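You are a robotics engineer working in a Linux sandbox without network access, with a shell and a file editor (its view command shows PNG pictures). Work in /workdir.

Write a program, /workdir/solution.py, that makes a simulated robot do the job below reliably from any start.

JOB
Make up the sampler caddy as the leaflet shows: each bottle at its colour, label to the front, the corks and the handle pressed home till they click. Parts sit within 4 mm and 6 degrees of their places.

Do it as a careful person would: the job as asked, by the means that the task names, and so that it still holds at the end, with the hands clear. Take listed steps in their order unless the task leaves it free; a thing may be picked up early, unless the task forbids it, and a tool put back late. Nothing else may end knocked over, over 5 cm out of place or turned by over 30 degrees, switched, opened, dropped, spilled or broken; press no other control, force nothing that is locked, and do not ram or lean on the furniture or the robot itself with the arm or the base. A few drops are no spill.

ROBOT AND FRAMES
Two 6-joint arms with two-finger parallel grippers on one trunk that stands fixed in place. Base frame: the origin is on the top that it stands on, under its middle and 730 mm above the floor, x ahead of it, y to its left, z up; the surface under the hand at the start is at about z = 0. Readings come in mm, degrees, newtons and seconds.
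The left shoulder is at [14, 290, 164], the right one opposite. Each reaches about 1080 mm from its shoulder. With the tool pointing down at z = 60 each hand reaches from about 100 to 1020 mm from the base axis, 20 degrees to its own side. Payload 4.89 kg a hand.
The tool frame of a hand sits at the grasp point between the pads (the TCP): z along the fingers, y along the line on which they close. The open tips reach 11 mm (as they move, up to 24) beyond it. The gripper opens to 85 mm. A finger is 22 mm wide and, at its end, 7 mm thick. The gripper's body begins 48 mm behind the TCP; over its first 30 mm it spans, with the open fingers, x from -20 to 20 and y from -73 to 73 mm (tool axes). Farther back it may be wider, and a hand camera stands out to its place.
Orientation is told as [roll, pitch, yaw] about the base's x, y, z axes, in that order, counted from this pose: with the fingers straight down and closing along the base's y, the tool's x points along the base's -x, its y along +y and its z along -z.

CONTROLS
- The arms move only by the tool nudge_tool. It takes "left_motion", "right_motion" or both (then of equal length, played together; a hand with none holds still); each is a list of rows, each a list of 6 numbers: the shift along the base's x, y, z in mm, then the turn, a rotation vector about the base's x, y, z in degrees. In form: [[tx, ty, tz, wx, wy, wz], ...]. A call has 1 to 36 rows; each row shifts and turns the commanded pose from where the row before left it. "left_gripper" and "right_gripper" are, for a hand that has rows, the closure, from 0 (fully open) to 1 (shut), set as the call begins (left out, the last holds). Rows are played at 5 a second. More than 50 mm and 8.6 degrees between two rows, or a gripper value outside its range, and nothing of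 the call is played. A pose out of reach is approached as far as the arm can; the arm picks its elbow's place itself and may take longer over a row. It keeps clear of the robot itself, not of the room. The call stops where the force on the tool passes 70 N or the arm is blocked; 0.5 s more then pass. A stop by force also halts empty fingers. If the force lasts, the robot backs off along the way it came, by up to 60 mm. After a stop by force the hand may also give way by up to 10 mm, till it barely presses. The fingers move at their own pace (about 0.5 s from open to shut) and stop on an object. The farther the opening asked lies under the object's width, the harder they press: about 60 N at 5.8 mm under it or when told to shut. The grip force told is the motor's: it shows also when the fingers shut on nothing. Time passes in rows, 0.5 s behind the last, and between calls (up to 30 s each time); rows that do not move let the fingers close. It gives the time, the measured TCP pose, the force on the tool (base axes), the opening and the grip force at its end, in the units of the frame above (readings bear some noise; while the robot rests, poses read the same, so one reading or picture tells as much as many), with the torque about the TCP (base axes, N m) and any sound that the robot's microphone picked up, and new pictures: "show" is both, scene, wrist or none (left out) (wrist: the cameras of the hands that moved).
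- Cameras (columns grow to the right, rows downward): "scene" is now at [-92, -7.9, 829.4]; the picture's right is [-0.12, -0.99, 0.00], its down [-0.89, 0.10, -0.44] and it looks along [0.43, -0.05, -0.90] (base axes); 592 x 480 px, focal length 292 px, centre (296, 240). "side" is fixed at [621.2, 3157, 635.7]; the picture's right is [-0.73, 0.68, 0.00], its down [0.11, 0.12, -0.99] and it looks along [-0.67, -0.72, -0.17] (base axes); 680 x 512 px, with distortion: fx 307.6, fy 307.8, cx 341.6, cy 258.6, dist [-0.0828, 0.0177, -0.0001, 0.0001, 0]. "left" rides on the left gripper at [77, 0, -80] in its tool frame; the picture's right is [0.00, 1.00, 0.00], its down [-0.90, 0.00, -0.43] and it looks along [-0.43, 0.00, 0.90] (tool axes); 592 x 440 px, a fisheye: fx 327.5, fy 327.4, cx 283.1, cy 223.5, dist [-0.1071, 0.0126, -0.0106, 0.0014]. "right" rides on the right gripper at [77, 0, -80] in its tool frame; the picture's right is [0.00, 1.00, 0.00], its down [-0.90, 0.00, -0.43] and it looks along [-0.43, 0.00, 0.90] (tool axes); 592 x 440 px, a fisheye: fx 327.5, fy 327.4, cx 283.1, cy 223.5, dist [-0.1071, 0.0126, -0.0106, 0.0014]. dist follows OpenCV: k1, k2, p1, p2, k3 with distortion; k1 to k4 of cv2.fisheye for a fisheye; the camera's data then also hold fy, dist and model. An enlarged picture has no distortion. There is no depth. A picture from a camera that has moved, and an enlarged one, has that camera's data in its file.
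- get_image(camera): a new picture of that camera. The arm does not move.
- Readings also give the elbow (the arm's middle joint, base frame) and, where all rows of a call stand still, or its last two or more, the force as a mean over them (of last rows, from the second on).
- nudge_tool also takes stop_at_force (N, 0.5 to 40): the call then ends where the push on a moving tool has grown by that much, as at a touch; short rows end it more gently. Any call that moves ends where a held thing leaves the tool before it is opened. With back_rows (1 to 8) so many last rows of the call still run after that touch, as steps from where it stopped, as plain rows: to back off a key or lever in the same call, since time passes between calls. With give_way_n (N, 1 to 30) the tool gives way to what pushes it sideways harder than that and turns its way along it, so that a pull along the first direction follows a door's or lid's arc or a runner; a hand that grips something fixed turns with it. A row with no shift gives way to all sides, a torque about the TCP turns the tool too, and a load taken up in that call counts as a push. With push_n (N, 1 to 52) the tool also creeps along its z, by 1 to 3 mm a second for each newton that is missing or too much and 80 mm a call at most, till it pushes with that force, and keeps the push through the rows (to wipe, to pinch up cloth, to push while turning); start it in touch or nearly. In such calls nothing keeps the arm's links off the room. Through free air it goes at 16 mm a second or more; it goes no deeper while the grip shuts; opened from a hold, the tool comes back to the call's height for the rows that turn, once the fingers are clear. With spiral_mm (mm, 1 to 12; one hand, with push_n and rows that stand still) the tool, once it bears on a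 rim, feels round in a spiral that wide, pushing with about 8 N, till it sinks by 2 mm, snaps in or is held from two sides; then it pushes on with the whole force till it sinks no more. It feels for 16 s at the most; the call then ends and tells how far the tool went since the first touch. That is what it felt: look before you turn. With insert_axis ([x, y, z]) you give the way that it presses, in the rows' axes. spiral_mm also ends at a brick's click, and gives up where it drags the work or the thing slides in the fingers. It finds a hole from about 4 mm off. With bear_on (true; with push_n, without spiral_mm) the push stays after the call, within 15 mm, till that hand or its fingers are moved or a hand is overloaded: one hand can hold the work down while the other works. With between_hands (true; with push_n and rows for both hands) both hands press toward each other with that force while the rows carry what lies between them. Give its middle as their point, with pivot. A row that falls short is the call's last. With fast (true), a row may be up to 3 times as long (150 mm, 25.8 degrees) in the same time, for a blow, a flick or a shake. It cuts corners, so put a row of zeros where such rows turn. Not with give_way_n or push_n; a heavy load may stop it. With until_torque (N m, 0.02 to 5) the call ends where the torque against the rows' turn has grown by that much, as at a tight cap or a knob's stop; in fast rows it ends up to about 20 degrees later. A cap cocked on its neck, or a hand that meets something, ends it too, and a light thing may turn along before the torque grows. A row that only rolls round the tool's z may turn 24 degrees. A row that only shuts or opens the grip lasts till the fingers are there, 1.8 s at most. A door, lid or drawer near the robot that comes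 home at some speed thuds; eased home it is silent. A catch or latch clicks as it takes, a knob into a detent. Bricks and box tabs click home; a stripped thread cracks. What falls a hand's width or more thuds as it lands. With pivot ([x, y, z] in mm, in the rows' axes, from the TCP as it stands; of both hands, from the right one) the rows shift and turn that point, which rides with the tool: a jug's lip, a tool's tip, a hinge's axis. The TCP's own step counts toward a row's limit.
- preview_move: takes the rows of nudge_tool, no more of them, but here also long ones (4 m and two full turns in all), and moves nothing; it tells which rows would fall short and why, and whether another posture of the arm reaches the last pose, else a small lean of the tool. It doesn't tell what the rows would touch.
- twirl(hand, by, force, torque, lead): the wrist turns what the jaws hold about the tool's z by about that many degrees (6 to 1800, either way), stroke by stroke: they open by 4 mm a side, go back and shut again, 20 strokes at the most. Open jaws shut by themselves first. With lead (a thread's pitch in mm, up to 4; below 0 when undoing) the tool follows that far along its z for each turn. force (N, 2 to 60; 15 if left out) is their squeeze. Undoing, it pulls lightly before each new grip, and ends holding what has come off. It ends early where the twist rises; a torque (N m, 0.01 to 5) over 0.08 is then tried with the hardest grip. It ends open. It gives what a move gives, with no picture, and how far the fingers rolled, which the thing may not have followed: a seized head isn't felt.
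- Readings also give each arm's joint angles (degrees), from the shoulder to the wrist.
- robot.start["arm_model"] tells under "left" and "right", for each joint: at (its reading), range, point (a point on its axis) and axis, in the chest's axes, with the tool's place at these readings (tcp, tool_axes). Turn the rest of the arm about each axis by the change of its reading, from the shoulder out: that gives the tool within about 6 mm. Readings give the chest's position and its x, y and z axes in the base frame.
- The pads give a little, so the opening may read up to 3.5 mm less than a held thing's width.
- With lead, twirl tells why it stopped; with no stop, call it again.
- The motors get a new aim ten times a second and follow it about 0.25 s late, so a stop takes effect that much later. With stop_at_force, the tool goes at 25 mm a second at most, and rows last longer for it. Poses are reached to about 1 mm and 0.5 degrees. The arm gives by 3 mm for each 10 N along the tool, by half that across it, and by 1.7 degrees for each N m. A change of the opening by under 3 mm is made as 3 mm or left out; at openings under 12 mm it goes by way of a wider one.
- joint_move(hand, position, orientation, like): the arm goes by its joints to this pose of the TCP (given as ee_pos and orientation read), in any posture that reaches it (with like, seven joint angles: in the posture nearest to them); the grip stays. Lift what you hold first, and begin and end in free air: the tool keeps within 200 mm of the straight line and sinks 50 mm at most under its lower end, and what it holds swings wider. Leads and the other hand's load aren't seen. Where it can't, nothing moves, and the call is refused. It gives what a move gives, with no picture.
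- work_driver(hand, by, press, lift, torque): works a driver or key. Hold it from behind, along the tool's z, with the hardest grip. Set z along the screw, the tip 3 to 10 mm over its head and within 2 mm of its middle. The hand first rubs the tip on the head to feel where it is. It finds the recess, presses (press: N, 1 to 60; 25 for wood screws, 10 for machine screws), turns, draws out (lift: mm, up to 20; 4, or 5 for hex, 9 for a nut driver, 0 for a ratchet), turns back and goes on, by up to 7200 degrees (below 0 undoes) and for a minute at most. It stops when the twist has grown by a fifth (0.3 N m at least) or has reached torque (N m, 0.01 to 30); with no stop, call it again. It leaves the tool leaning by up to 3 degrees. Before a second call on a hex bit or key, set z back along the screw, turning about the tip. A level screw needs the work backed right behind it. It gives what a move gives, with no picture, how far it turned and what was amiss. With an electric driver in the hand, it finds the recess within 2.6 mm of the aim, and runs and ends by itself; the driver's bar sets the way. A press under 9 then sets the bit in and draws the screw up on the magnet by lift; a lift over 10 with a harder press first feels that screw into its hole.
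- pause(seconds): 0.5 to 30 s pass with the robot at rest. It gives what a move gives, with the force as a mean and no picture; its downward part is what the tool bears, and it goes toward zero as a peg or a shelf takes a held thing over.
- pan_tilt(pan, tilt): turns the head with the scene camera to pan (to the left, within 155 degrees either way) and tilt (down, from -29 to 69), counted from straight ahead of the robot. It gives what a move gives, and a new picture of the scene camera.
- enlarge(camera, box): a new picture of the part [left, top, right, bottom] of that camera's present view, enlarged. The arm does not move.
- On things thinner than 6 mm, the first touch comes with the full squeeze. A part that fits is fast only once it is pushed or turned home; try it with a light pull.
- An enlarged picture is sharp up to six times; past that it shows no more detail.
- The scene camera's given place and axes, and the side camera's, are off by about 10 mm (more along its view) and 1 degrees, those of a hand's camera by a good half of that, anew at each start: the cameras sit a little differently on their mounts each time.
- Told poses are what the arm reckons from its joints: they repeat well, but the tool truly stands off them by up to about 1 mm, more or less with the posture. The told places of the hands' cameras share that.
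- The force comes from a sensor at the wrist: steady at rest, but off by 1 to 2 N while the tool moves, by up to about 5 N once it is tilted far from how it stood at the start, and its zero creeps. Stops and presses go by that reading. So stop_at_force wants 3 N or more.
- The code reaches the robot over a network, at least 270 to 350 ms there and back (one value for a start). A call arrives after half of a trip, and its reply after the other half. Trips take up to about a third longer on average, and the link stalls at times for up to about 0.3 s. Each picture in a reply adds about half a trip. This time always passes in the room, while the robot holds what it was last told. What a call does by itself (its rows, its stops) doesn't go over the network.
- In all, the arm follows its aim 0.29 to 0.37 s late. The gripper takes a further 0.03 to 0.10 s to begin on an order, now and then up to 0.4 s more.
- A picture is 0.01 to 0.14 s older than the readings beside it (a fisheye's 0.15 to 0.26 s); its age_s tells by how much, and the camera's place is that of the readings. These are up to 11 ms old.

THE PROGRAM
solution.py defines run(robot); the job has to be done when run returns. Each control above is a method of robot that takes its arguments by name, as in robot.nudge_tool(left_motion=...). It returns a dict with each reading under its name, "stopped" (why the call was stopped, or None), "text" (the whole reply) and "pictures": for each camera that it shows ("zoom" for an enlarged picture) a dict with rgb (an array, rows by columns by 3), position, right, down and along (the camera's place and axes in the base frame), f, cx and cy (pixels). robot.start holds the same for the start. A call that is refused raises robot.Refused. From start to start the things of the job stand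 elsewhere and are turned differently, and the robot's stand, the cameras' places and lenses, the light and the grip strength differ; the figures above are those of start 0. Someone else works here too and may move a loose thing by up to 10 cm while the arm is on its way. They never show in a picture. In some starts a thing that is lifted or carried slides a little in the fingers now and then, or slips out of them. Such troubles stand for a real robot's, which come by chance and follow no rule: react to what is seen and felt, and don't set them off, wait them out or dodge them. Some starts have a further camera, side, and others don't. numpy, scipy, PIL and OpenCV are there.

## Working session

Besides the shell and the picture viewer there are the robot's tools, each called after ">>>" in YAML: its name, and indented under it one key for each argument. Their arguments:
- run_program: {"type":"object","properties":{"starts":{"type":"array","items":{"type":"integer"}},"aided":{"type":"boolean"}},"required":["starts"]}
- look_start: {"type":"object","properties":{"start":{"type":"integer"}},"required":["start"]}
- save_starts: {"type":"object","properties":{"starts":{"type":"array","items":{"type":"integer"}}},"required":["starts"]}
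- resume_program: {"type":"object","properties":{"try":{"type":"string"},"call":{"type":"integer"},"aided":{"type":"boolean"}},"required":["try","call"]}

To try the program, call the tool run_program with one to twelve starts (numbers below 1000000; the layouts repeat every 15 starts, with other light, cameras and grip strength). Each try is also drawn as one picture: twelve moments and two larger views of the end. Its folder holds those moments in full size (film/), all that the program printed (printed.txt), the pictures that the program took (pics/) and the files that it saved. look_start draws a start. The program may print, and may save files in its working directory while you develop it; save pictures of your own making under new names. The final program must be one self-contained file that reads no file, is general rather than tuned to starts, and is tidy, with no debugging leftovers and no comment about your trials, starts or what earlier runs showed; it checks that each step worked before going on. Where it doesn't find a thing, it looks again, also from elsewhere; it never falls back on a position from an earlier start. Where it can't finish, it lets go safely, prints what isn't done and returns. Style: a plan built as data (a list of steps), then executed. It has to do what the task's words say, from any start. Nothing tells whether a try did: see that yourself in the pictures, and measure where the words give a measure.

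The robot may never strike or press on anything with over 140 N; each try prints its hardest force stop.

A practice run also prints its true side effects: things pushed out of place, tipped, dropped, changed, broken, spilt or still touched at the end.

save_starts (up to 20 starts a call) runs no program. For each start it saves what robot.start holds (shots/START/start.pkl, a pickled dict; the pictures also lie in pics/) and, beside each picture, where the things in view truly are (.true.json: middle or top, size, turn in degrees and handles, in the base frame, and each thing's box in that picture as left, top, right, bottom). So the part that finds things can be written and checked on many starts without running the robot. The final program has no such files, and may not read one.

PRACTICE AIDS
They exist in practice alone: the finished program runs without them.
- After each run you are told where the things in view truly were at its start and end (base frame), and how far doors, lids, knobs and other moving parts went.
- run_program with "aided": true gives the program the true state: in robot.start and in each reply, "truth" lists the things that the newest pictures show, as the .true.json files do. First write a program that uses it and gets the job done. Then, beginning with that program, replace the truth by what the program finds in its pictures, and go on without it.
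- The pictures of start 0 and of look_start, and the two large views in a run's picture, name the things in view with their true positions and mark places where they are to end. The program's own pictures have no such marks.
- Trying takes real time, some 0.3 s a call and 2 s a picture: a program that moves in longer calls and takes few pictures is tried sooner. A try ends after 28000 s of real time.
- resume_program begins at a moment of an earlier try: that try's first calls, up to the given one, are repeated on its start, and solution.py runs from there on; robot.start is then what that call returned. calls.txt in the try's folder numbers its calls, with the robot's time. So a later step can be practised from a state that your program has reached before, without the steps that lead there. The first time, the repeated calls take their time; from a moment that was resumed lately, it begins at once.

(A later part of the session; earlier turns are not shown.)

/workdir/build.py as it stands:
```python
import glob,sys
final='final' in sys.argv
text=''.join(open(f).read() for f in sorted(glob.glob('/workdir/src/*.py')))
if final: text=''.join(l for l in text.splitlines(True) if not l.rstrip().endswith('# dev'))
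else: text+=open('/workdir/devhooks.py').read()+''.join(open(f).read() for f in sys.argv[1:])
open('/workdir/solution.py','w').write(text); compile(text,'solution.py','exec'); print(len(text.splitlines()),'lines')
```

```bash
cd /workdir && python3 build.py final && wc -l src/*.py solution.py && cat src/10_geometry.py src/20_vision.py
```

```text
1711 lines
   180 src/10_geometry.py
   218 src/20_vision.py
   198 src/30_parts.py
   244 src/40_hand.py
   168 src/50_find.py
    83 src/52_hunt.py
   307 src/55_scene.py
   340 src/60_job.py
  1711 solution.py
  3449 total
import contextlib
import itertools
from dataclasses import dataclass

import cv2
import numpy as np
from scipy.spatial.transform import Rotation

# ---------------------------------------------------------------- geometry (mm, degrees)

EX, EY, EZ = np.eye(3)
DOWN = np.diag([-1.0, 1.0, -1.0])


def unit(v):
    v = np.asarray(v, float)
    return v / np.maximum(np.linalg.norm(v, axis=-1, keepdims=True), 1e-9)


def wrap(angle, period=360.0):
    return (angle + period / 2) % period - period / 2


def turn(axis, angle):
    return Rotation.from_rotvec(unit(axis) * angle, degrees=True).as_matrix()


def frame(position=(0, 0, 0), axes=None):
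    pose = np.eye(4)
    pose[:3, 3] = position
    if axes is not None:
        pose[:3, :3] = axes
    return pose


def upright(x, y, z, yaw=0.0):
    return frame((x, y, z), turn(EZ, yaw))


def on_table(pose):
    return upright(*pose[:2, 3], 0, heading(pose[:3, 0]))


def twist(step):
    return frame(step[:3], Rotation.from_rotvec(step[3:], degrees=True).as_matrix())


def untwist(pose):
    return np.r_[pose[:3, 3], Rotation.from_matrix(pose[:3, :3]).as_rotvec(degrees=True)]


def inverse(pose):
    return frame(-pose[:3, :3].T @ pose[:3, 3], pose[:3, :3].T)


def apply(pose, points):
    return np.asarray(points, float) @ pose[:3, :3].T + pose[:3, 3]


def shifted(pose, offset):
    return frame(pose[:3, 3] + offset, pose[:3, :3])


def heading(vector):
    return np.degrees(np.arctan2(vector[1], vector[0]))


def angle_between(a, b):
    return np.degrees(np.arccos(np.clip(unit(a) @ unit(b), -1, 1)))


def pointing_down(yaw, pitch=0.0):
    """Tool axes; at yaw 0 the hand camera is on the robot's side, at pitch 25 it looks straight down."""
    return turn(EZ, yaw) @ turn(EY, pitch) @ DOWN


class Shape:
    """A part as short pieces of visible edge, and the solids that hide edges."""

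    def __init__(self, spacing, shortest=np.inf, fringe=0.4):
        self.spacing, self.shortest, self.fringe = spacing, shortest, fringe
        self.points, self.spans = np.zeros((0, 3)), np.zeros((0, 3))
        self.radii, self.facing, self.corners = np.zeros(0), np.zeros((0, 3)), np.zeros((0, 3))
        self.boxes, self.rods = [], []

    def pieces(self, length):
        return max(int(round(length / self.spacing)), 1 + 2 * (length > 2 * self.shortest))

    def add(self, points, spans, radius=0.0, facing=(0, 0, 0), corner=(0, 0, 0)):
        self.points = np.vstack([self.points, points])
        self.spans = np.vstack([self.spans, np.broadcast_to(spans, points.shape)])
        self.facing = np.vstack([self.facing, np.broadcast_to(facing, points.shape)])
        self.corners = np.vstack([self.corners, np.broadcast_to(corner, points.shape)])
        self.radii = np.r_[self.radii, np.full(len(points), radius)]

    def line(self, a, b, **options):
        a, b = np.array(a, float), np.array(b, float)
        n = self.pieces(np.linalg.norm(b - a))
        self.add(a + np.outer((np.arange(n) + 0.5) / n, b - a), (b - a) / n * 0.4, **options)

    def path(self, corners, closed=False, **options):
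        for a, b in zip(corners, corners[1:] + (corners[:1] if closed else [])):
            self.line(a, b, **options)

    def ring(self, centre, radius, axis=EZ, count=20):
        u = unit(np.cross(axis, EY if abs(axis[1]) < 0.9 else EX))
        v = np.cross(axis, u)
        a = np.arange(count)[:, None] * 2 * np.pi / count
        self.add(np.add(centre, radius * (np.cos(a) * u + np.sin(a) * v)),
                 (np.cos(a) * v - np.sin(a) * u) * radius * 0.1)

    def rod(self, a, b, radius, solid=True):
        """A cylinder: its two outlines follow the eye."""
        self.line(a, b, radius=radius)
        self.line(a, b, radius=-radius)
        if solid:
            self.rods.append((np.array(a, float), np.array(b, float), radius))

    def solid(self, a, b):
        self.boxes.append((np.minimum(a, b).astype(float), np.maximum(a, b).astype(float)))

    def box(self, low, high, radius, above=-np.inf):
        """The rounded edges of a box, but for those that lie wholly under a height."""
        middle, half = np.add(low, high) / 2, np.subtract(high, low) / 2 - radius
        for k, signs in itertools.product(range(3), itertools.product((-1, 1), repeat=2)):
            corner, along = np.insert(signs, k, 0), np.eye(3)[k] * half
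            if middle[2] + corner[2] * half[2] > above:
                self.line(middle + corner * half - along, middle + corner * half + along,
                          radius=radius, corner=unit(corner))

    def outline(self, eye):
        """The edge points as seen from eye; those of round things lie where the line of sight grazes them."""
        side = unit(np.cross(self.spans, self.points - eye))
        lean = (side * self.corners).sum(1, keepdims=True)
        rounded = np.where(np.abs(lean) > 0.7, side * np.sign(lean), self.corners)
        return self.points + np.where(self.corners.any(1, keepdims=True), rounded, side) * self.radii[:, None]

    def hides(self, eye, points, margin=-0.35):
        """Which points lie behind this shape's solids, grown by margin."""
        rays = points - eye
        rays = np.where(np.abs(rays) < 1e-9, 1e-9, rays)
        hidden = np.zeros(len(points), bool)
        for low, high in self.boxes:
            a, b = (low - margin - eye) / rays, (high + margin - eye) / rays
            enter, leave = np.minimum(a, b).max(1), np.maximum(a, b).min(1)
            hidden |= (enter < leave) & (enter < 1) & (leave > 0)
        for start, end, radius in self.rods:
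            axis, length = unit(end - start), np.linalg.norm(end - start)
            along, height = rays @ axis + 1e-9, (eye - start) @ axis
            across, offset = rays - np.outer(along, axis), eye - start - height * axis
            square = (across ** 2).sum(1) + 1e-9
            middle = -(across @ offset) / square
            gap = middle ** 2 - (offset @ offset - (radius + margin) ** 2) / square
            half = np.sqrt(np.maximum(gap, 0))
            a, b = (-margin - height) / along, (length + margin - height) / along
            enter = np.maximum(middle - half, np.minimum(a, b))
            leave = np.minimum(middle + half, np.maximum(a, b))
            hidden |= (gap > 0) & (enter < leave) & (enter < 1) & (leave > 0)
        return hidden

    def distance(self, points):
        """How far each point is from this shape's boxes."""
        gaps = [np.linalg.norm(np.maximum(0, np.maximum(low - points, points - high)), axis=1)
                for low, high in self.boxes]
        return np.min(gaps, axis=0)


class Body:
    """Anything with a pose; that of a held part counts from its hand's tool frame. Fits turn it about pivot."""

    def __init__(self, shape=None, pose=None):
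        self.shape, self.hand, self.pivot = shape, None, np.eye(4)
        self.sunk, self.blank = 0.0, False
        self.pose = np.eye(4) if pose is None else pose

    def step(self, by):
        self.pose = self.pose @ self.pivot @ twist(by) @ inverse(self.pivot)

    def away_from(self, pose):
        return untwist(inverse(pose @ self.pivot) @ self.pose @ self.pivot)

# ---------------------------------------------------------------- pictures and model fitting

CAMERA_LEAN = 25.46
CAMERA = frame((77.0, 0.0, -80.0), turn(EY, -CAMERA_LEAN) @ turn(EZ, 90))


def fingertip(opening):
    """How far the finger tips reach beyond the TCP at this opening."""
    return float(np.interp(opening, [0, 20, 30, 42, 55, 70, 85], [24.0, 23.8, 23.0, 21.6, 19.4, 15.8, 11.0]))


def gripper_shape(opening):
    shape, tip = Shape(1), fingertip(opening)
    for side in (-1, 1):
        inner = side * opening / 2
        shape.solid((-11.5, inner, tip - 38), (11.5, inner + side * 8, tip))
        shape.solid((-9, inner + side * 7, tip - 45), (9, inner + side * 15, tip - 8))
        shape.solid((-18, inner + side * 2, -70), (18, inner + side * 31, tip - 34))
    shape.solid((-20, -40, -110), (20, 40, -48))
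    return shape


class Lens:
    """Maps between pixels and the camera's frame, for the fisheye and for enlarged pictures."""

    def __init__(self, picture):
        self.size = np.array(picture["rgb"].shape[1::-1])
        self.focal = np.array([picture["f"], picture.get("fy", picture["f"])])
        self.centre = np.array([picture["cx"], picture["cy"]])
        self.fisheye = picture["dist"] if picture.get("model") == "fisheye" else None

    def bend(self, angle):
        return angle * np.polyval(np.r_[self.fisheye[::-1], 1], angle ** 2)

    def pixels(self, points):
        if self.fisheye is None:
            return points[..., :2] / np.maximum(points[..., 2:], 1.0) * self.focal + self.centre
        radius = np.linalg.norm(points[..., :2], axis=-1, keepdims=True) + 1e-9
        angle = np.minimum(np.arctan2(radius, points[..., 2:]), 1.4)
        return points[..., :2] / radius * self.bend(angle) * self.focal + self.centre

    def inside(self, pixels, border=3):
        good = ((pixels > border) & (pixels < self.size - 1 - border)).all(-1)
        if self.fisheye is not None:
            good &= np.linalg.norm(pixels - self.centre, axis=-1) < 300
        return good


class Sight:
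    """What a hand's camera sees from a pose of the tool. slack takes up the arm's own error in that posture."""

    def __init__(self, hand, tool, lens):
        self.hand, self.mount, self.slack = hand, hand.mount, Body()
        self.tool, self.lens, self.gripper = tool, lens, gripper_shape(hand.opening)

    def camera(self):
        return self.tool @ CAMERA @ self.slack.pose @ self.mount.pose

    def place(self, body):
        """The body's pose in the camera's frame."""
        return inverse(self.camera() if body.hand is None else CAMERA @ self.mount.pose) @ body.pose

    def clear(self, points, others=(), own=None):
        """Which points (camera frame) are in the picture and hidden by nothing."""
        mount = CAMERA @ self.mount.pose
        good = self.lens.inside(self.lens.pixels(points)) & (points[:, 2] > 20)
        good &= ~self.gripper.hides(mount[:3, 3], apply(mount, points), 0.5)
        for other in others:
            if other is not own:
                back = inverse(self.place(other))
                good[good] = ~other.shape.hides(back[:3, 3], apply(back, points[good]), other.shape.fringe)
        return good

    def visible(self, body, others):
        """The body's edge points, and which of them can be seen."""
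        shape, place = body.shape, self.place(body)
        eye = inverse(place)[:3, 3]
        points = shape.outline(eye)
        seen = ~shape.hides(eye, points) & (points[:, 2] >= body.sunk) & self.clear(apply(place, points), others, body)
        seen &= ~shape.facing.any(1) | ((unit(eye - points) * shape.facing).sum(1) > 0.12) & (not body.blank)
        return points, seen & (np.linalg.norm(np.cross(unit(eye - points), unit(shape.spans)), axis=1) > 0.15)


class View(Sight):
    """A picture that a hand's camera has taken."""

    def __init__(self, picture, hand):
        super().__init__(hand, hand.pose, Lens(picture))
        self.rgb = picture["rgb"]
        self.log = cv2.GaussianBlur(np.log(self.rgb.astype(np.float32) + 25), (0, 0), 0.7)

    def sample(self, image, pixels):
        flat = pixels.reshape(-1, pixels.shape[-2], 2).astype(np.float32)
        values = cv2.remap(image, flat[..., 0], flat[..., 1], cv2.INTER_LINEAR, borderMode=cv2.BORDER_REPLICATE)
        return values.reshape(pixels.shape[:-1] + image.shape[2:])


class Edges:
    """The visible edges of one body in one view, with the picture's contrast across each of them."""

    def __init__(self, view, body, others, reach):
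        self.view, self.body = view, body
        shape, place = body.shape, view.place(body)
        points, seen = view.visible(body, others)
        self.index, self.points = np.flatnonzero(seen), points[seen]
        self.count = len(self.index)
        if not self.count:
            return
        local = apply(place, self.points)
        self.pixels = view.lens.pixels(local)
        span = view.lens.pixels(apply(place, self.points + shape.spans[seen])) - self.pixels
        self.normals = unit(span[:, ::-1] * [1, -1])
        slope = [((view.lens.pixels(local + 0.1 * e) - self.pixels) * self.normals).sum(1) * 10 for e in np.eye(3)]
        self.slope, self.local = np.column_stack(slope), local
        self.scale = np.linalg.norm(self.slope, axis=1)
        self.reach = int(np.clip(np.ceil(reach * np.median(self.scale)), 4, 110))
        across = np.arange(-self.reach - 1, self.reach + 2)
        grid = (self.pixels[:, None, None] + np.linspace(-1, 1, 7)[None, :, None, None] * span[:, None, None]
                + across[None, None, :, None] * self.normals[:, None, None])
        profile = view.sample(view.log, grid).mean(1)
        self.contrast = np.linalg.norm(profile[:, 2:] - profile[:, :-2], axis=2) / 2
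        self.find_peaks()

    def find_peaks(self):
        left, middle, right = self.contrast[:, :-2], self.contrast[:, 1:-1], self.contrast[:, 2:]
        floor = max(0.008, 2.2 * np.percentile(self.contrast, 30))
        peak = (middle >= left) & (middle > right) & (middle > floor)
        fine = 0.5 * (left - right) / np.minimum(left - 2 * middle + right, -1e-9)
        self.offsets = np.arange(1 - self.reach, self.reach) + np.clip(fine, -0.5, 0.5)
        self.strength = np.where(peak, middle / (middle + 3 * floor), 0)

    def jacobian(self, block):
        """Pixels across each edge for each mm and degree of a block's pose; None if they don't follow it."""
        view = self.view
        if block is self.body:
            slope = self.slope @ (view.place(block) @ block.pivot)[:3, :3]
            return np.c_[slope, np.radians(np.cross(apply(inverse(block.pivot), self.points), slope))]
        if block is view.mount or (block is view.slack and self.body.hand is None):
            return -np.c_[self.slope, np.radians(np.cross(self.local, self.slope))]
        return None

    def match(self, expected, spread):
        """Each edge's likeliest place near the expected offset, and how far it is to be trusted."""
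        sigma = np.maximum(spread * self.scale, 0.7)[:, None]
        weights = self.strength * np.exp(-0.5 * ((self.offsets - expected[:, None]) / sigma) ** 2)
        rows, best = np.arange(self.count), weights.argmax(1)
        return self.offsets[rows, best], weights[rows, best]

    def score_table(self, spread):
        sigma = max(spread * np.median(self.scale), 0.8)
        table, width = np.zeros_like(self.strength), int(2.5 * sigma)
        padded = np.pad(self.strength, ((0, 0), (width, width)))
        for k in range(2 * width + 1):
            table = np.maximum(table, padded[:, k:k + table.shape[1]] * np.exp(-0.5 * ((k - width) / sigma) ** 2))
        return np.pad(table, ((0, 0), (1, 1)))


def edges_of(views, bodies, others, reach):
    found = [Edges(view, body, list(bodies) + list(others), reach) for view in views for body in bodies]
    return [edges for edges in found if edges.count]


def search(views, body, ranges, others=(), spread=0.8):
    """Move the body to where its edges match best, within ranges (mm and degrees, its own axes)."""
    ranges = np.array(ranges, float)
    lever = np.abs(apply(inverse(body.pivot), body.shape.points)).max()
    found = edges_of(views, [body], others, ranges[:3].max() * 1.2 + np.radians(ranges[3:].max()) * lever + 2)
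    if not found:
        return
    random, best = np.random.default_rng(0), np.zeros((1, 6))
    for share, width, count in ((1, 2, 6000), (0.25, 1.4, 3000), (0.08, 1, 2000)):
        steps = best[random.integers(len(best), size=count)] + random.uniform(-1, 1, (count, 6)) * ranges * share
        steps = np.clip(np.vstack([best, steps]), -ranges, ranges)
        scores = np.zeros(len(steps))
        for edges in found:
            table = edges.score_table(spread * width)
            column = np.rint(steps @ edges.jacobian(body).T).astype(int) + edges.reach
            scores += table[np.arange(edges.count), np.clip(column, 0, 2 * edges.reach)].sum(1)
        best = steps[np.argsort(-scores)[:20]]
    body.step(best[0])


def refine(views, bodies, freedom, others=(), spreads=(1.2, 0.6, 0.3, 0.2)):
    """Least squares on matched edges. freedom: (body or mount, expected pose, its standard deviations)."""
    prior = np.concatenate([1 / np.square(sigma) for _, _, sigma in freedom])
    for spread in spreads:
        found = edges_of(views, bodies, others, 3 * spread + 1)
        slopes = []
        for edges in found:
            parts = [edges.jacobian(block) for block, _, _ in freedom]
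            slopes.append(np.hstack([np.zeros((edges.count, 6)) if part is None else part for part in parts]))
        away = np.concatenate([block.away_from(expected) for block, expected, _ in freedom])
        step = np.zeros(len(prior))
        for _ in range(6):
            normal, pull = np.diag(prior), -prior * away
            for edges, slope in zip(found, slopes):
                offsets, weights = edges.match(slope @ step, spread)
                weights = weights / (0.6 ** 2 + (0.25 * edges.scale) ** 2)
                normal += slope.T @ (slope * weights[:, None])
                pull += slope.T @ (weights * offsets)
            step = np.linalg.solve(normal, pull)
        for k, (block, _, _) in enumerate(freedom):
            block.step(step[6 * k:6 * k + 6])


def support(views, body, others=(), axes=(), tolerance=0.5):
    """The share of the body's visible edges that the pictures show where they should be.

    With axes (0 to 5: shifts, then turns), it is the least share among the edges that pin down each of them.
    """
    hits, weights = [np.zeros(1)], [np.full((1, len(axes) + 1), 1e-6)]
    for edges in edges_of(views, [body], others, 4):
        near = np.abs(edges.offsets) < np.maximum(tolerance * edges.scale, 1.0)[:, None]
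        hits.append(np.minimum((edges.strength * near).max(1) / 0.4, 1))
        weights.append(np.c_[np.ones(edges.count), edges.jacobian(body)[:, list(axes)] ** 2])
    hits, weights = np.concatenate(hits), np.vstack(weights)
    return float((hits @ weights / weights.sum(0)).min() * min(len(hits) / 8, 1))
```

```bash
cd /workdir && cat src/30_parts.py src/40_hand.py
```

```text
# ---------------------------------------------------------------- the parts (origin under the middle, front to -y)

PITCH, FLOOR, WALL, POST, PIN_X = 47.1, 8.0, 44.8, 112.0, 100.65
BOTTLE_HEIGHT, SHOULDER, YOKE_THICK, STEM, PIN, BOARD = 135.0, 88.0, 5.8, 14.7, 19.5, 8.0
CELLS = [k * PITCH for k in (-1.5, -0.5, 0.5, 1.5)]


def caddy_shape():
    shape = Shape(6)
    length, width, inner, gap, groove, depth = 109.5, 29.95, 91.8, 21.4, 3.12, 3.4
    for k in (-1, 1):
        shape.path([(k * length, -width, POST), (k * length, width, POST),
                    (k * inner, width, POST), (k * inner, -width, POST)], closed=True)
        shape.ring((k * PIN_X, 0, POST), 4.63, count=12)
        shape.solid((k * inner, -width, 0), (k * length, width, POST))
        shape.solid((-inner, k * (gap + depth), 0), (inner, k * width, WALL))
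        shape.line((k * length, -width, 3), (k * length, width, 3))
        shape.line((-length, k * width, 3), (length, k * width, 3))
        shape.line((k * inner, -gap, FLOOR), (k * inner, gap, FLOOR))
        shape.line((-inner, k * width, WALL), (inner, k * width, WALL))
        for j in (-1, 1):
            shape.line((k * length, j * width, 3), (k * length, j * width, POST))
            shape.line((k * inner, j * width, WALL), (k * inner, j * width, POST))
        ends = [-inner, -PITCH - groove, -PITCH + groove, -groove, groove, PITCH - groove, PITCH + groove, inner]
        for a, b in zip(ends[::2], ends[1::2]):
            shape.line((a, k * gap, WALL), (b, k * gap, WALL))
            shape.line((a, k * gap, FLOOR), (b, k * gap, FLOOR))
            shape.solid((a, k * gap, 0), (b, k * width, WALL))
        for x in (-PITCH, 0, PITCH):
            shape.path([(x - groove, k * gap, WALL), (x - groove, k * (gap + depth), WALL),
                        (x + groove, k * (gap + depth), WALL), (x + groove, k * gap, WALL)])
    shape.solid((-inner, -width, 0), (inner, width, FLOOR))
    return shape


def divider_shape():
    shape = Shape(6, 1)
    shape.box((-2.43, -23.6, 1.5), (2.43, 23.6, 58.5), 0.3)
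    for k in (-1, 1):
        shape.line((-2.2, k * 22.3, 58.5), (2.2, k * 22.3, 58.5), facing=(0, k, 0))
    shape.solid((-2.4, -23.5, 3), (2.4, 23.5, 58.4))
    return shape


def bottle_shape():
    shape = Shape(6, fringe=6)
    shape.box((-17.4, -17.4, 6), (17.4, 17.4, SHOULDER), 2, above=20)
    shape.box((-20.1, -20.1, 0), (20.1, 20.1, 90), 4.5, above=20)
    shape.solid((-16.9, -16.9, 6), (16.9, 16.9, 87.5))
    shape.rod((0, 0, 103), (0, 0, 133), 10.5, solid=False)
    shape.ring((0, 0, BOTTLE_HEIGHT + 0.2), 8.45, count=16)
    shape.ring((0, 0, BOTTLE_HEIGHT + 0.2), 9.0, count=16)
    shape.spacing = 3
    for x in (-15, 15):
        shape.line((x, -20.4, 41.4), (x, -20.4, 83.2), facing=-EY)
    for z in (41.4, 46.3, 74.3, 83.2):
        shape.line((-15, -20.4, z), (15, -20.4, z), facing=-EY)
    return shape


def yoke_shape():
    shape = Shape(8)
    shape.box((-109.5, -21, 0), (109.5, 21, YOKE_THICK), 0.3)
    shape.solid((-109.5, -21, 0), (109.5, 21, YOKE_THICK))
    for x in CELLS:
        shape.ring((x, 0, YOKE_THICK), 12.25)
    for k in (-1, 1):
        shape.ring((k * PIN_X, 0, YOKE_THICK), 5.5, count=12)
    return shape


def cork_shape():
    shape = Shape(4)
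    shape.ring((0, 0, 27), 13.4, count=24)
    shape.ring((0, 0, 26), 14.4, count=24)
    shape.ring((0, 0, STEM), 14.4, count=24)
    shape.rod((0, 0, STEM), (0, 0, 26), 14.4)
    shape.rod((0, 0, 2), (0, 0, STEM), 7)
    return shape


def handle_shape():
    shape, height, bend = Shape(6), 94.5, 16
    shape.rod((-41, 0, height), (41, 0, height), 9.9)
    for k in (-1, 1):
        shape.ring((k * 45.15, 0, height), 7.4, axis=EX, count=12)
        shape.rod((k * 47, 0, height), (k * (PIN_X - bend), 0, height), 3.85)
        arc = [(k * (PIN_X - bend + bend * np.sin(a)), 0, height - bend + bend * np.cos(a))
               for a in np.linspace(0, np.pi / 2, 5)]
        for a, b in zip(arc, arc[1:]):
            shape.rod(a, b, 3.85)
        shape.rod((k * PIN_X, 0, PIN + 8), (k * PIN_X, 0, height - bend), 3.85)
        shape.rod((k * PIN_X, 0, 4), (k * PIN_X, 0, PIN), 3.9)
        shape.rod((k * PIN_X, 0, PIN), (k * PIN_X, 0, PIN + 4.8), 7.95)
        shape.ring((k * PIN_X, 0, PIN + 4.8), 7.95, count=40)
    return shape


def lattice(xs, ys, zs):
    return np.array(list(itertools.product(xs, ys, zs)), float)


def standing(*heights):
    return [upright(0, 0, height) for height in heights]


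def fallen(axis, angle, height):
    return [frame((0, 0, height + ground), turn(axis, angle)) for ground in (0, BOARD)]


@dataclass(eq=False)
class Kind:
    """What all parts of one kind share, in a part's own frame."""
    shape: Shape
    height: float
    cores: np.ndarray       # points that show its colour
    stances: list           # the ways it may rest; it is laid out in the first
    racked: float = 0.0     # how much of it its rack hides
    prints: tuple = ()      # patches of its front, each in another colour than the next
    sides: tuple = ()       # turns that bring another side, alike but for the print, to the front
    symmetry: tuple = (0,)  # turns that leave it the same
    entry: float = 0.0      # the height over the table at which it enters its seat
    grip: tuple = ()        # standing: its width, the height of the finger tips, the tool's yaws
    side_grip: tuple = ()   # fallen: its width, the place of the pads, the tool's yaws


AROUND = tuple(range(0, 360, 30))
CADDY = Kind(caddy_shape(), POST, lattice((-104, -97, 97, 104), (-25.5, 25.5), (POST,)), standing(0),
             prints=[lattice((x - 12, x + 12), (-30,), (19, 24, 29)) for x in CELLS], sides=(0, 180))
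DIVIDER = Kind(divider_shape(), 58.0, lattice((0,), (-18, 0, 18), (55,)),
               standing(BOARD, 0) + fallen(EY, 90, 2.5), racked=16.0, symmetry=(0, 180), entry=WALL,
               grip=(5.0, 45.0, (90, -90)), side_grip=(48.0, (0, 0, 46), (0,)))
BOTTLE = Kind(bottle_shape(), BOTTLE_HEIGHT, lattice((-13, 13), (-13, -6, 6, 13), (82,)),
              standing(BOARD, 0) + fallen(EX, 90, 20.1), sides=(0, 90, 180, 270), entry=66.0,
              prints=[lattice((-10, 0, 10), (-20.4,), (78, 79.5)), lattice((-11, 11), (-20.4,), (57, 63, 69)),
                      lattice((-2, 0, 2), (-20.4,), (60, 62, 64))],
              grip=(21.0, 107.0, (90, 70, 110, 45, 135)), side_grip=(40.2, (0, 0, 62), (0,)))
YOKE = Kind(yoke_shape(), YOKE_THICK, lattice((-90, -PITCH, 0, PITCH, 90), (-14, 0, 14), (YOKE_THICK,)),
            standing(16, 0, BOARD), symmetry=(0, 180), entry=FLOOR + BOTTLE_HEIGHT, grip=(42.0, -3.0, (0, 180)))
CORK = Kind(cork_shape(), 27.0, lattice((-7, 7), (-7, 7), (24,)),
            standing(9.3, 0, BOARD) + fallen(EX, 90, 14.4) + fallen(EX, 180, 27), racked=STEM - 0.5, symmetry=AROUND,
            entry=FLOOR + BOTTLE_HEIGHT, grip=(28.6, STEM + 1.5, AROUND), side_grip=(28.6, (0, 0, 20), (0,)))
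HANDLE = Kind(handle_shape(), 104.5, lattice((-38, -19, 0, 19, 38), (0,), (90.5, 98.5)),
              standing(8.5) + fallen(EX, 90, 9), racked=PIN - 0.5, symmetry=(0, 180), entry=POST + YOKE_THICK,
              grip=(19.8, 82.5, (0, 180)), side_grip=(7.7, (PIN_X, 0, 62), (90, -90)))

# name: kind, count, palest and deepest shade as (red - green, yellow - blue) in log units against the table
KIT = {
    "caddy": (CADDY, 1, (-0.2, -0.55), (-0.9, -1.42)),
    "yoke": (YOKE, 1, (0.14, 0.85), (0.19, 1.5)),
    "handle": (HANDLE, 1, (0.2, 0.19), (0.48, 0.66)),
    "lemon bottle": (BOTTLE, 1, (0.01, 0.2), (0.03, 0.9)),
    "pistachio bottle": (BOTTLE, 1, (-0.05, 0.11), (-0.16, 0.33)),
    "aniseed bottle": (BOTTLE, 1, (-0.12, -0.12), (-0.65, -0.58)),
    "melon bottle": (BOTTLE, 1, (0.22, 0.32), (0.5, 0.98)),
    "cork": (CORK, 4, (0.15, 0.12), (0.4, 0.48)),
    "divider": (DIVIDER, 3, (0.12, 0.27), (0.29, 0.6)),
}


class Part(Body):
    """A part at rest (fits turn it about level axes), held, or in its seat (a pose in the caddy's frame)."""

    def __init__(self, name, pose, stance=None):
        self.name, self.kind = name, KIT[name][0]
        super().__init__(self.kind.shape, pose)
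        self.seat, self.home, self.width, self.missing, self.clicked = None, pose, 0.0, False, False
        self.blank = bool(self.kind.sides)
        if stance is not None:
            self.pivot = frame((0, 0, self.kind.height / 2), stance[:3, :3].T)
            self.sunk = self.kind.racked * (stance is self.kind.stances[0])

    def hold(self, hand, pose):
        """From now on the pose counts from this hand's tool frame, and fits turn it about the pads' middle."""
        self.hand, self.pose, self.pivot, self.sunk = hand, pose, inverse(pose) @ frame((0, 0, 12)), 0.0
        hand.load = self

    def leave(self, pose):
        self.hand.load = None
        self.hand, self.pose, self.pivot = None, pose, np.eye(4)

    def world(self):
        return self.pose if self.hand is None else self.hand.pose @ self.pose

    def points(self):
        return apply(self.world(), self.shape.points)

    def middle(self):
        return apply(self.world(), (0, 0, self.kind.height / 2))

    def ground(self):
        """How low the fingers may go beside it."""
        return min(self.pose[2, 3], BOARD) if self.stands() else self.points()[:, 2].min()

    def stands(self):
        return self.world()[2, 2] > 0.9


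# ---------------------------------------------------------------- the arms

UPPER_ARM, FOREARM, SIDE_OFFSET, WRIST_LINK, TOOL_LENGTH = 425.0, 392.0, 134.0, 100.0, 242.0
FULL_SPAN, FULL_OPENING, CLEAR_HEIGHT, OVER_LEAFLET = 806.0, 85.0, 172.0, 280.0
SHOULDER_REACH, SHOULDER_WIDTH, UNDER_SHOULDER = 222.0, 72.0, 95.0
TO_LEAFLET, TO_WALL, TO_SIDE_WALL = 170.0, 300.0, 555.0
HAND_CORNERS = np.vstack([lattice((-11, 11), (-20, 20), (24,)), lattice((-45, 102), (-45, 45), (-60, -115))])


class Fault(Exception):
    """Something went wrong that another try may mend."""


def between(a, b, share):
    axes = Rotation.from_rotvec(share * Rotation.from_matrix(b[:3, :3] @ a[:3, :3].T).as_rotvec()).as_matrix()
    return frame(a[:3, 3] + share * (b[:3, 3] - a[:3, 3]), axes @ a[:3, :3])


def row(a, b):
    return np.r_[b[:3, 3] - a[:3, 3], Rotation.from_matrix(b[:3, :3] @ a[:3, :3].T).as_rotvec(degrees=True)]


def apart(a, b):
    """Distance and angle between two poses."""
    step = row(a, b)
    return np.linalg.norm(step[:3]), np.linalg.norm(step[3:])


def paced(curve, step):
    """Poses along curve(0..1), one a row, that start and end gently."""
    shares = np.linspace(0, 1, 31)
    poses = [curve(share) for share in shares]
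    lengths = np.r_[0, np.cumsum([np.max(np.divide(apart(a, b), (step, 7.5))) for a, b in zip(poses, poses[1:])])]
    if lengths[-1] < 1e-3:
        return []
    speeds = [0.4, 0.45, 0.15] if lengths[-1] < 1 else [0.3, 0.7] + [1] * int(lengths[-1] - 1) + [0.7, 0.35, 0.1, 0]
    if sum(speeds) < lengths[-1]:
        speeds.insert(2, 1)
    return [curve(np.interp(at, lengths, shares)) for at in np.cumsum(speeds) / sum(speeds) * lengths[-1]]


def line(start, end, step):
    return paced(lambda share: between(start, end, share), step)


class Hand:
    """An arm with its gripper and camera. A posture is azimuth, reach, TCP height, pitch, roll and spin."""

    def __init__(self, robot, name):
        self.robot, self.name, self.side = robot, name, 1 if name == "left" else -1
        self.elbow_back, self.elbow_out, self.handicap = (120, 150, 0) if name == "left" else (15, 25, 6)
        self.base = np.add(robot.start["chest position"], robot.start["arm_model"][name]["point"][0])
        self.lens, self.mount = Lens(robot.start["pictures"][name]), Body()
        self.calibrated, self.white = False, np.zeros(2)
        self.heard, self.load, self.clearance = [], None, CLEAR_HEIGHT
        self.room, self.swing_limit = frame((300, 0, 0)), 10.0
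        self.read(robot.start)
        self.aim = self.pose

    def read(self, reply):
        axes = Rotation.from_euler("xyz", reply[self.name + "_orientation"], degrees=True).as_matrix() @ DOWN
        self.pose = frame(reply[self.name + "_ee_pos"], axes)
        self.opening, self.force = reply[self.name + "_width"], np.array(reply[self.name + "_wrist_force"])
        self.reply = reply
        self.heard += [str(reply["heard"])] if reply.get("heard") else []

    def heard_click(self):
        return any("snap" in sound or "click" in sound for sound in self.heard)

    def posture(self, pose):
        wrist = pose[:3, 3] - TOOL_LENGTH * pose[:3, 2] - self.base
        reach = np.sqrt(max(wrist[:2] @ wrist[:2] - SIDE_OFFSET ** 2, 1))
        azimuth = heading(wrist) + self.side * heading((reach, SIDE_OFFSET))
        angles = Rotation.from_matrix(turn(EZ, -azimuth) @ pose[:3, :3] @ DOWN).as_euler("YXZ", degrees=True)
        return np.r_[azimuth, reach, pose[2, 3], angles]

    def pose_at(self, posture):
        swing = turn(EZ, posture[0])
        axes = swing @ Rotation.from_euler("YXZ", posture[3:], degrees=True).as_matrix() @ DOWN
        position = self.base + swing @ (posture[1], -self.side * SIDE_OFFSET, 0) + TOOL_LENGTH * axes[:, 2]
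        return frame(np.r_[position[:2], posture[2]], axes)

    def forearm_end(self, posture):
        """Where the forearm ends, outward and upward from the shoulder."""
        pitch, roll = np.radians(posture[3:5])
        height = posture[2] + TOOL_LENGTH * np.cos(pitch) * np.cos(roll) - self.base[2]
        return np.array([posture[1] - WRIST_LINK * np.cos(pitch), height + WRIST_LINK * np.sin(pitch)])

    def strain(self, pose):
        """A cost for poses that stretch or crowd the arm, or bring it near to the room, the leaflet or a bottle."""
        posture = self.posture(pose)
        end = self.forearm_end(posture)
        span = np.linalg.norm(end)
        if not 170 < span < FULL_SPAN - 3 or abs(posture[5]) > 165 or abs(posture[4]) > 55 or abs(posture[0]) > 150:
            return np.inf
        bend = np.arccos((UPPER_ARM ** 2 + span ** 2 - FOREARM ** 2) / (2 * UPPER_ARM * span))
        slope = np.radians(heading(end)) + bend
        back = max(0, -UPPER_ARM * np.cos(slope))
        outward = -self.side * back * np.sin(np.radians(posture[0]))
        tool = (apply(pose, [(0, 0, -60), (0, 0, -150), (0, 0, -TOOL_LENGTH), (65, 0, -85)]) - self.base)
        tool = tool @ turn(EZ, posture[0]) + (0, self.side * SIDE_OFFSET, 0)
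        upper_arm = np.array([np.cos(slope), 0, np.sin(slope)])
        gaps = np.linalg.norm(tool - np.outer(np.clip(tool @ upper_arm, 0, UPPER_ARM), upper_arm), axis=1)
        joints = [apply(pose, (0, 0, -TOOL_LENGTH - 50)), self.base + turn(EZ, posture[0]) @ (end[0], 0, end[1])]
        depth, leftward, height = apply(inverse(self.room), np.vstack([joints, apply(pose, HAND_CORNERS)])).T
        excess = [(back - 120) / self.elbow_back, (outward - self.elbow_out) / 20, (span - 785) / 25,
                  (145 - gaps.min()) / 15, (abs(posture[5]) - 150) / 12, self.side * posture[0] - self.swing_limit,
                  (depth.max() - TO_WALL) / 7, (-leftward.min() - TO_SIDE_WALL) / 7,
                  (np.minimum(1.5 * (depth - TO_LEAFLET), OVER_LEAFLET) - height).max() / 20]
        return float(np.square(np.maximum(excess, 0)).sum())

    def keep_clear_of(self, points):
        """The shoulder juts out on the inner side: it may swing outward only till it nears one of these points."""
        offsets = (points[points[:, 2] > UNDER_SHOULDER] - self.base) @ (1, self.side * 1j, 0)
        offsets = offsets[np.abs(offsets) < SHOULDER_REACH]
        limits = np.angle(offsets) + np.arccos(np.minimum(SHOULDER_WIDTH / np.abs(offsets), 1))
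        self.swing_limit = np.degrees(limits.min(initial=np.pi / 2))

    def leg(self, start, end):
        """A curve between two postures: a chord that neither nears the base nor leaves the arm's reach."""
        ends = [posture[1] * np.exp(1j * np.radians(posture[0])) for posture in (start, end)]

        def curve(share):
            posture, point = start + share * (end - start), ends[0] + share * (ends[1] - ends[0])
            posture[:2] = np.angle(point, deg=True), max(abs(point), min(start[1], end[1]))
            outward, upward = self.forearm_end(posture)
            posture[1] -= max(0, outward - np.sqrt(max((FULL_SPAN - 3) ** 2 - upward ** 2, 0)))
            return self.pose_at(posture)
        return curve

    def safe_height(self, pose, load=None):
        """The TCP's height at which the hand, so turned, and its load (points, tool frame) pass over all parts."""
        if load is None:
            load = np.zeros((1, 3)) if self.load is None else apply(self.load.pose, self.load.shape.points)
        return self.clearance - (np.vstack([HAND_CORNERS, load]) @ pose[2, :3]).min()

    def route(self, start, target, load=None):
        """Poses, one a row: up, across and down."""
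        distance, angle = apart(start, target)
        if distance < 25 and angle < 20:
            return line(start, target, 30) + [target]
        height = max(max(self.safe_height(pose, load), min(pose[2, 3], OVER_LEAFLET)) for pose in (start, target))
        first, last = self.posture(start), self.posture(target)
        stops = [first] + [np.r_[p[:2], max(p[2], height), p[3:]] for p in (first, last)] + [last]
        return [pose for a, b in zip(stops, stops[1:]) for pose in paced(self.leg(a, b), 42)] + [target]

    def rows(self, poses):
        return {self.name + "_motion": [row(a, b).tolist() for a, b in zip([self.aim] + poses, poses)]}

    def reaches(self, poses):
        """Ask the robot whether it can follow these poses."""
        poses = [poses[k] for k in np.unique(np.linspace(0, len(poses) - 1, 36).round().astype(int))]
        try:
            text = self.robot.preview_move(**self.rows(poses))["text"]
            if "every row is in reach" not in text: print('   PREVIEW', text[:330].replace(chr(10), ' '))  # dev
            return "every row is in reach" in text
        except self.robot.Refused:
            return False

    def play(self, poses, opening=None, **options):
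        """Drive the tool through poses, one a row. False if it did not get to the last."""
        if opening is not None:
            options[self.name + "_gripper"] = float(np.clip(1 - opening / FULL_OPENING, 0, 1))
        for first in range(0, len(poses), 36):
            chunk = poses[first:first + 36]
            self.read(self.robot.nudge_tool(**self.rows(chunk), **options))
            note_call(self, chunk, options)  # dev
            distance, angle = apart(self.pose, chunk[-1])
            self.aim = self.pose if self.reply["stopped"] or distance > 1.3 or angle > 0.8 else chunk[-1]
            if self.reply["stopped"] or distance > 4:
                return False
        return True

    def fingers(self, opening):
        self.play([self.aim], opening)

    def move(self, target, step=30, opening=None):
        return self.play(line(self.aim, target, step) + [target], opening)

    def creep(self, stages, force):
        """Go through (pose, mm a row) stages. False if the tool met something on the way."""
        poses = [self.aim]
        for target, step in stages:
            start, count = poses[-1], int(np.ceil(np.max(np.divide(apart(poses[-1], target), (step, 2))) + 1e-6))
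            poses += [between(start, target, (k + 1) / count) for k in range(count)]
        return self.play(poses[1:], stop_at_force=force)

    def push(self, force, rows, **options):
        """Bear down with this force. The arm gives under it, so its aim ends up below the tool."""
        self.play([self.aim] * rows, push_n=force, insert_axis=[0, 0, -1], **options)
        self.aim = shifted(self.pose, (0, 0, 0 if self.reply["stopped"] else -0.3 * max(self.force[2], 0)))

    def settle(self, target):
        """Go to a pose close by as exactly as the arm can."""
        for _ in range(3):
            self.move(target)
            error = np.abs(row(self.pose, target))
            if error[:2].max() < 0.65 and error[2] < 1.5 and error[3:].max() < 0.45:
                return
            self.aim = self.pose

    def rise(self, distance):
        self.move(shifted(self.aim, (0, 0, max(distance, 0))), 10)

    def travel(self, target, opening=None, lift=0):
        """Go to a pose over the tops of the parts, after easing straight up by lift."""
        if opening is not None and opening > self.opening + 3 and self.aim[2, 3] < self.safe_height(self.aim) - 15:
            self.travel(shifted(self.aim, (0, 0, self.safe_height(self.aim) - self.aim[2, 3])))
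        start = shifted(self.aim, (0, 0, lift))
        if not self.play(line(self.aim, start, 10)[:-3] + self.route(start, target), opening):
            raise Fault(f"the {self.name} hand did not get through: {self.reply['stopped']}")

    def travel_to_any(self, poses, opening=None, lift=0):
        """Go to the first of these poses that the robot says it can reach."""
        for pose in poses:
            if self.strain(pose) < np.inf and self.reaches(self.route(shifted(self.aim, (0, 0, lift)), pose)):
                return self.travel(pose, opening, lift)
        raise Fault(f"the {self.name} hand cannot get there")

    def approach(self, target, opening=None, lift=0):
        """Travel to above a pose and feel the way down to it. False if something is in the way."""
        drop = max(0, self.safe_height(target) - target[2, 3])
        self.travel(shifted(target, (0, 0, drop)), opening, lift)
        return drop == 0 or self.creep([(target, 5), (target, 5)], 5)

    def look(self, points=None, margin=12):
        """A picture, enlarged round these points (base frame) if they leave room for that."""
        box = None
        if points is not None:
            pixels = self.lens.pixels(apply(inverse(self.pose @ CAMERA @ self.mount.pose), points))
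            pixels = np.clip(pixels, 0, self.lens.size - 1)
            half = max(np.ptp(pixels, axis=0).max() / 2 + margin, 50)
            if half < 190:
                middle = np.clip((pixels.min(0) + pixels.max(0)) / 2, half, self.lens.size - 1 - half)
                box = [int(v) for v in np.r_[middle - half, middle + half]]
        if box is None:
            picture = self.robot.get_image(camera=self.name)
        else:
            picture = self.robot.enlarge(camera=self.name, box=box)
        view = View(picture["pictures"]["zoom" if box else self.name], self)
        note_view(view, picture)  # dev
        return view
```

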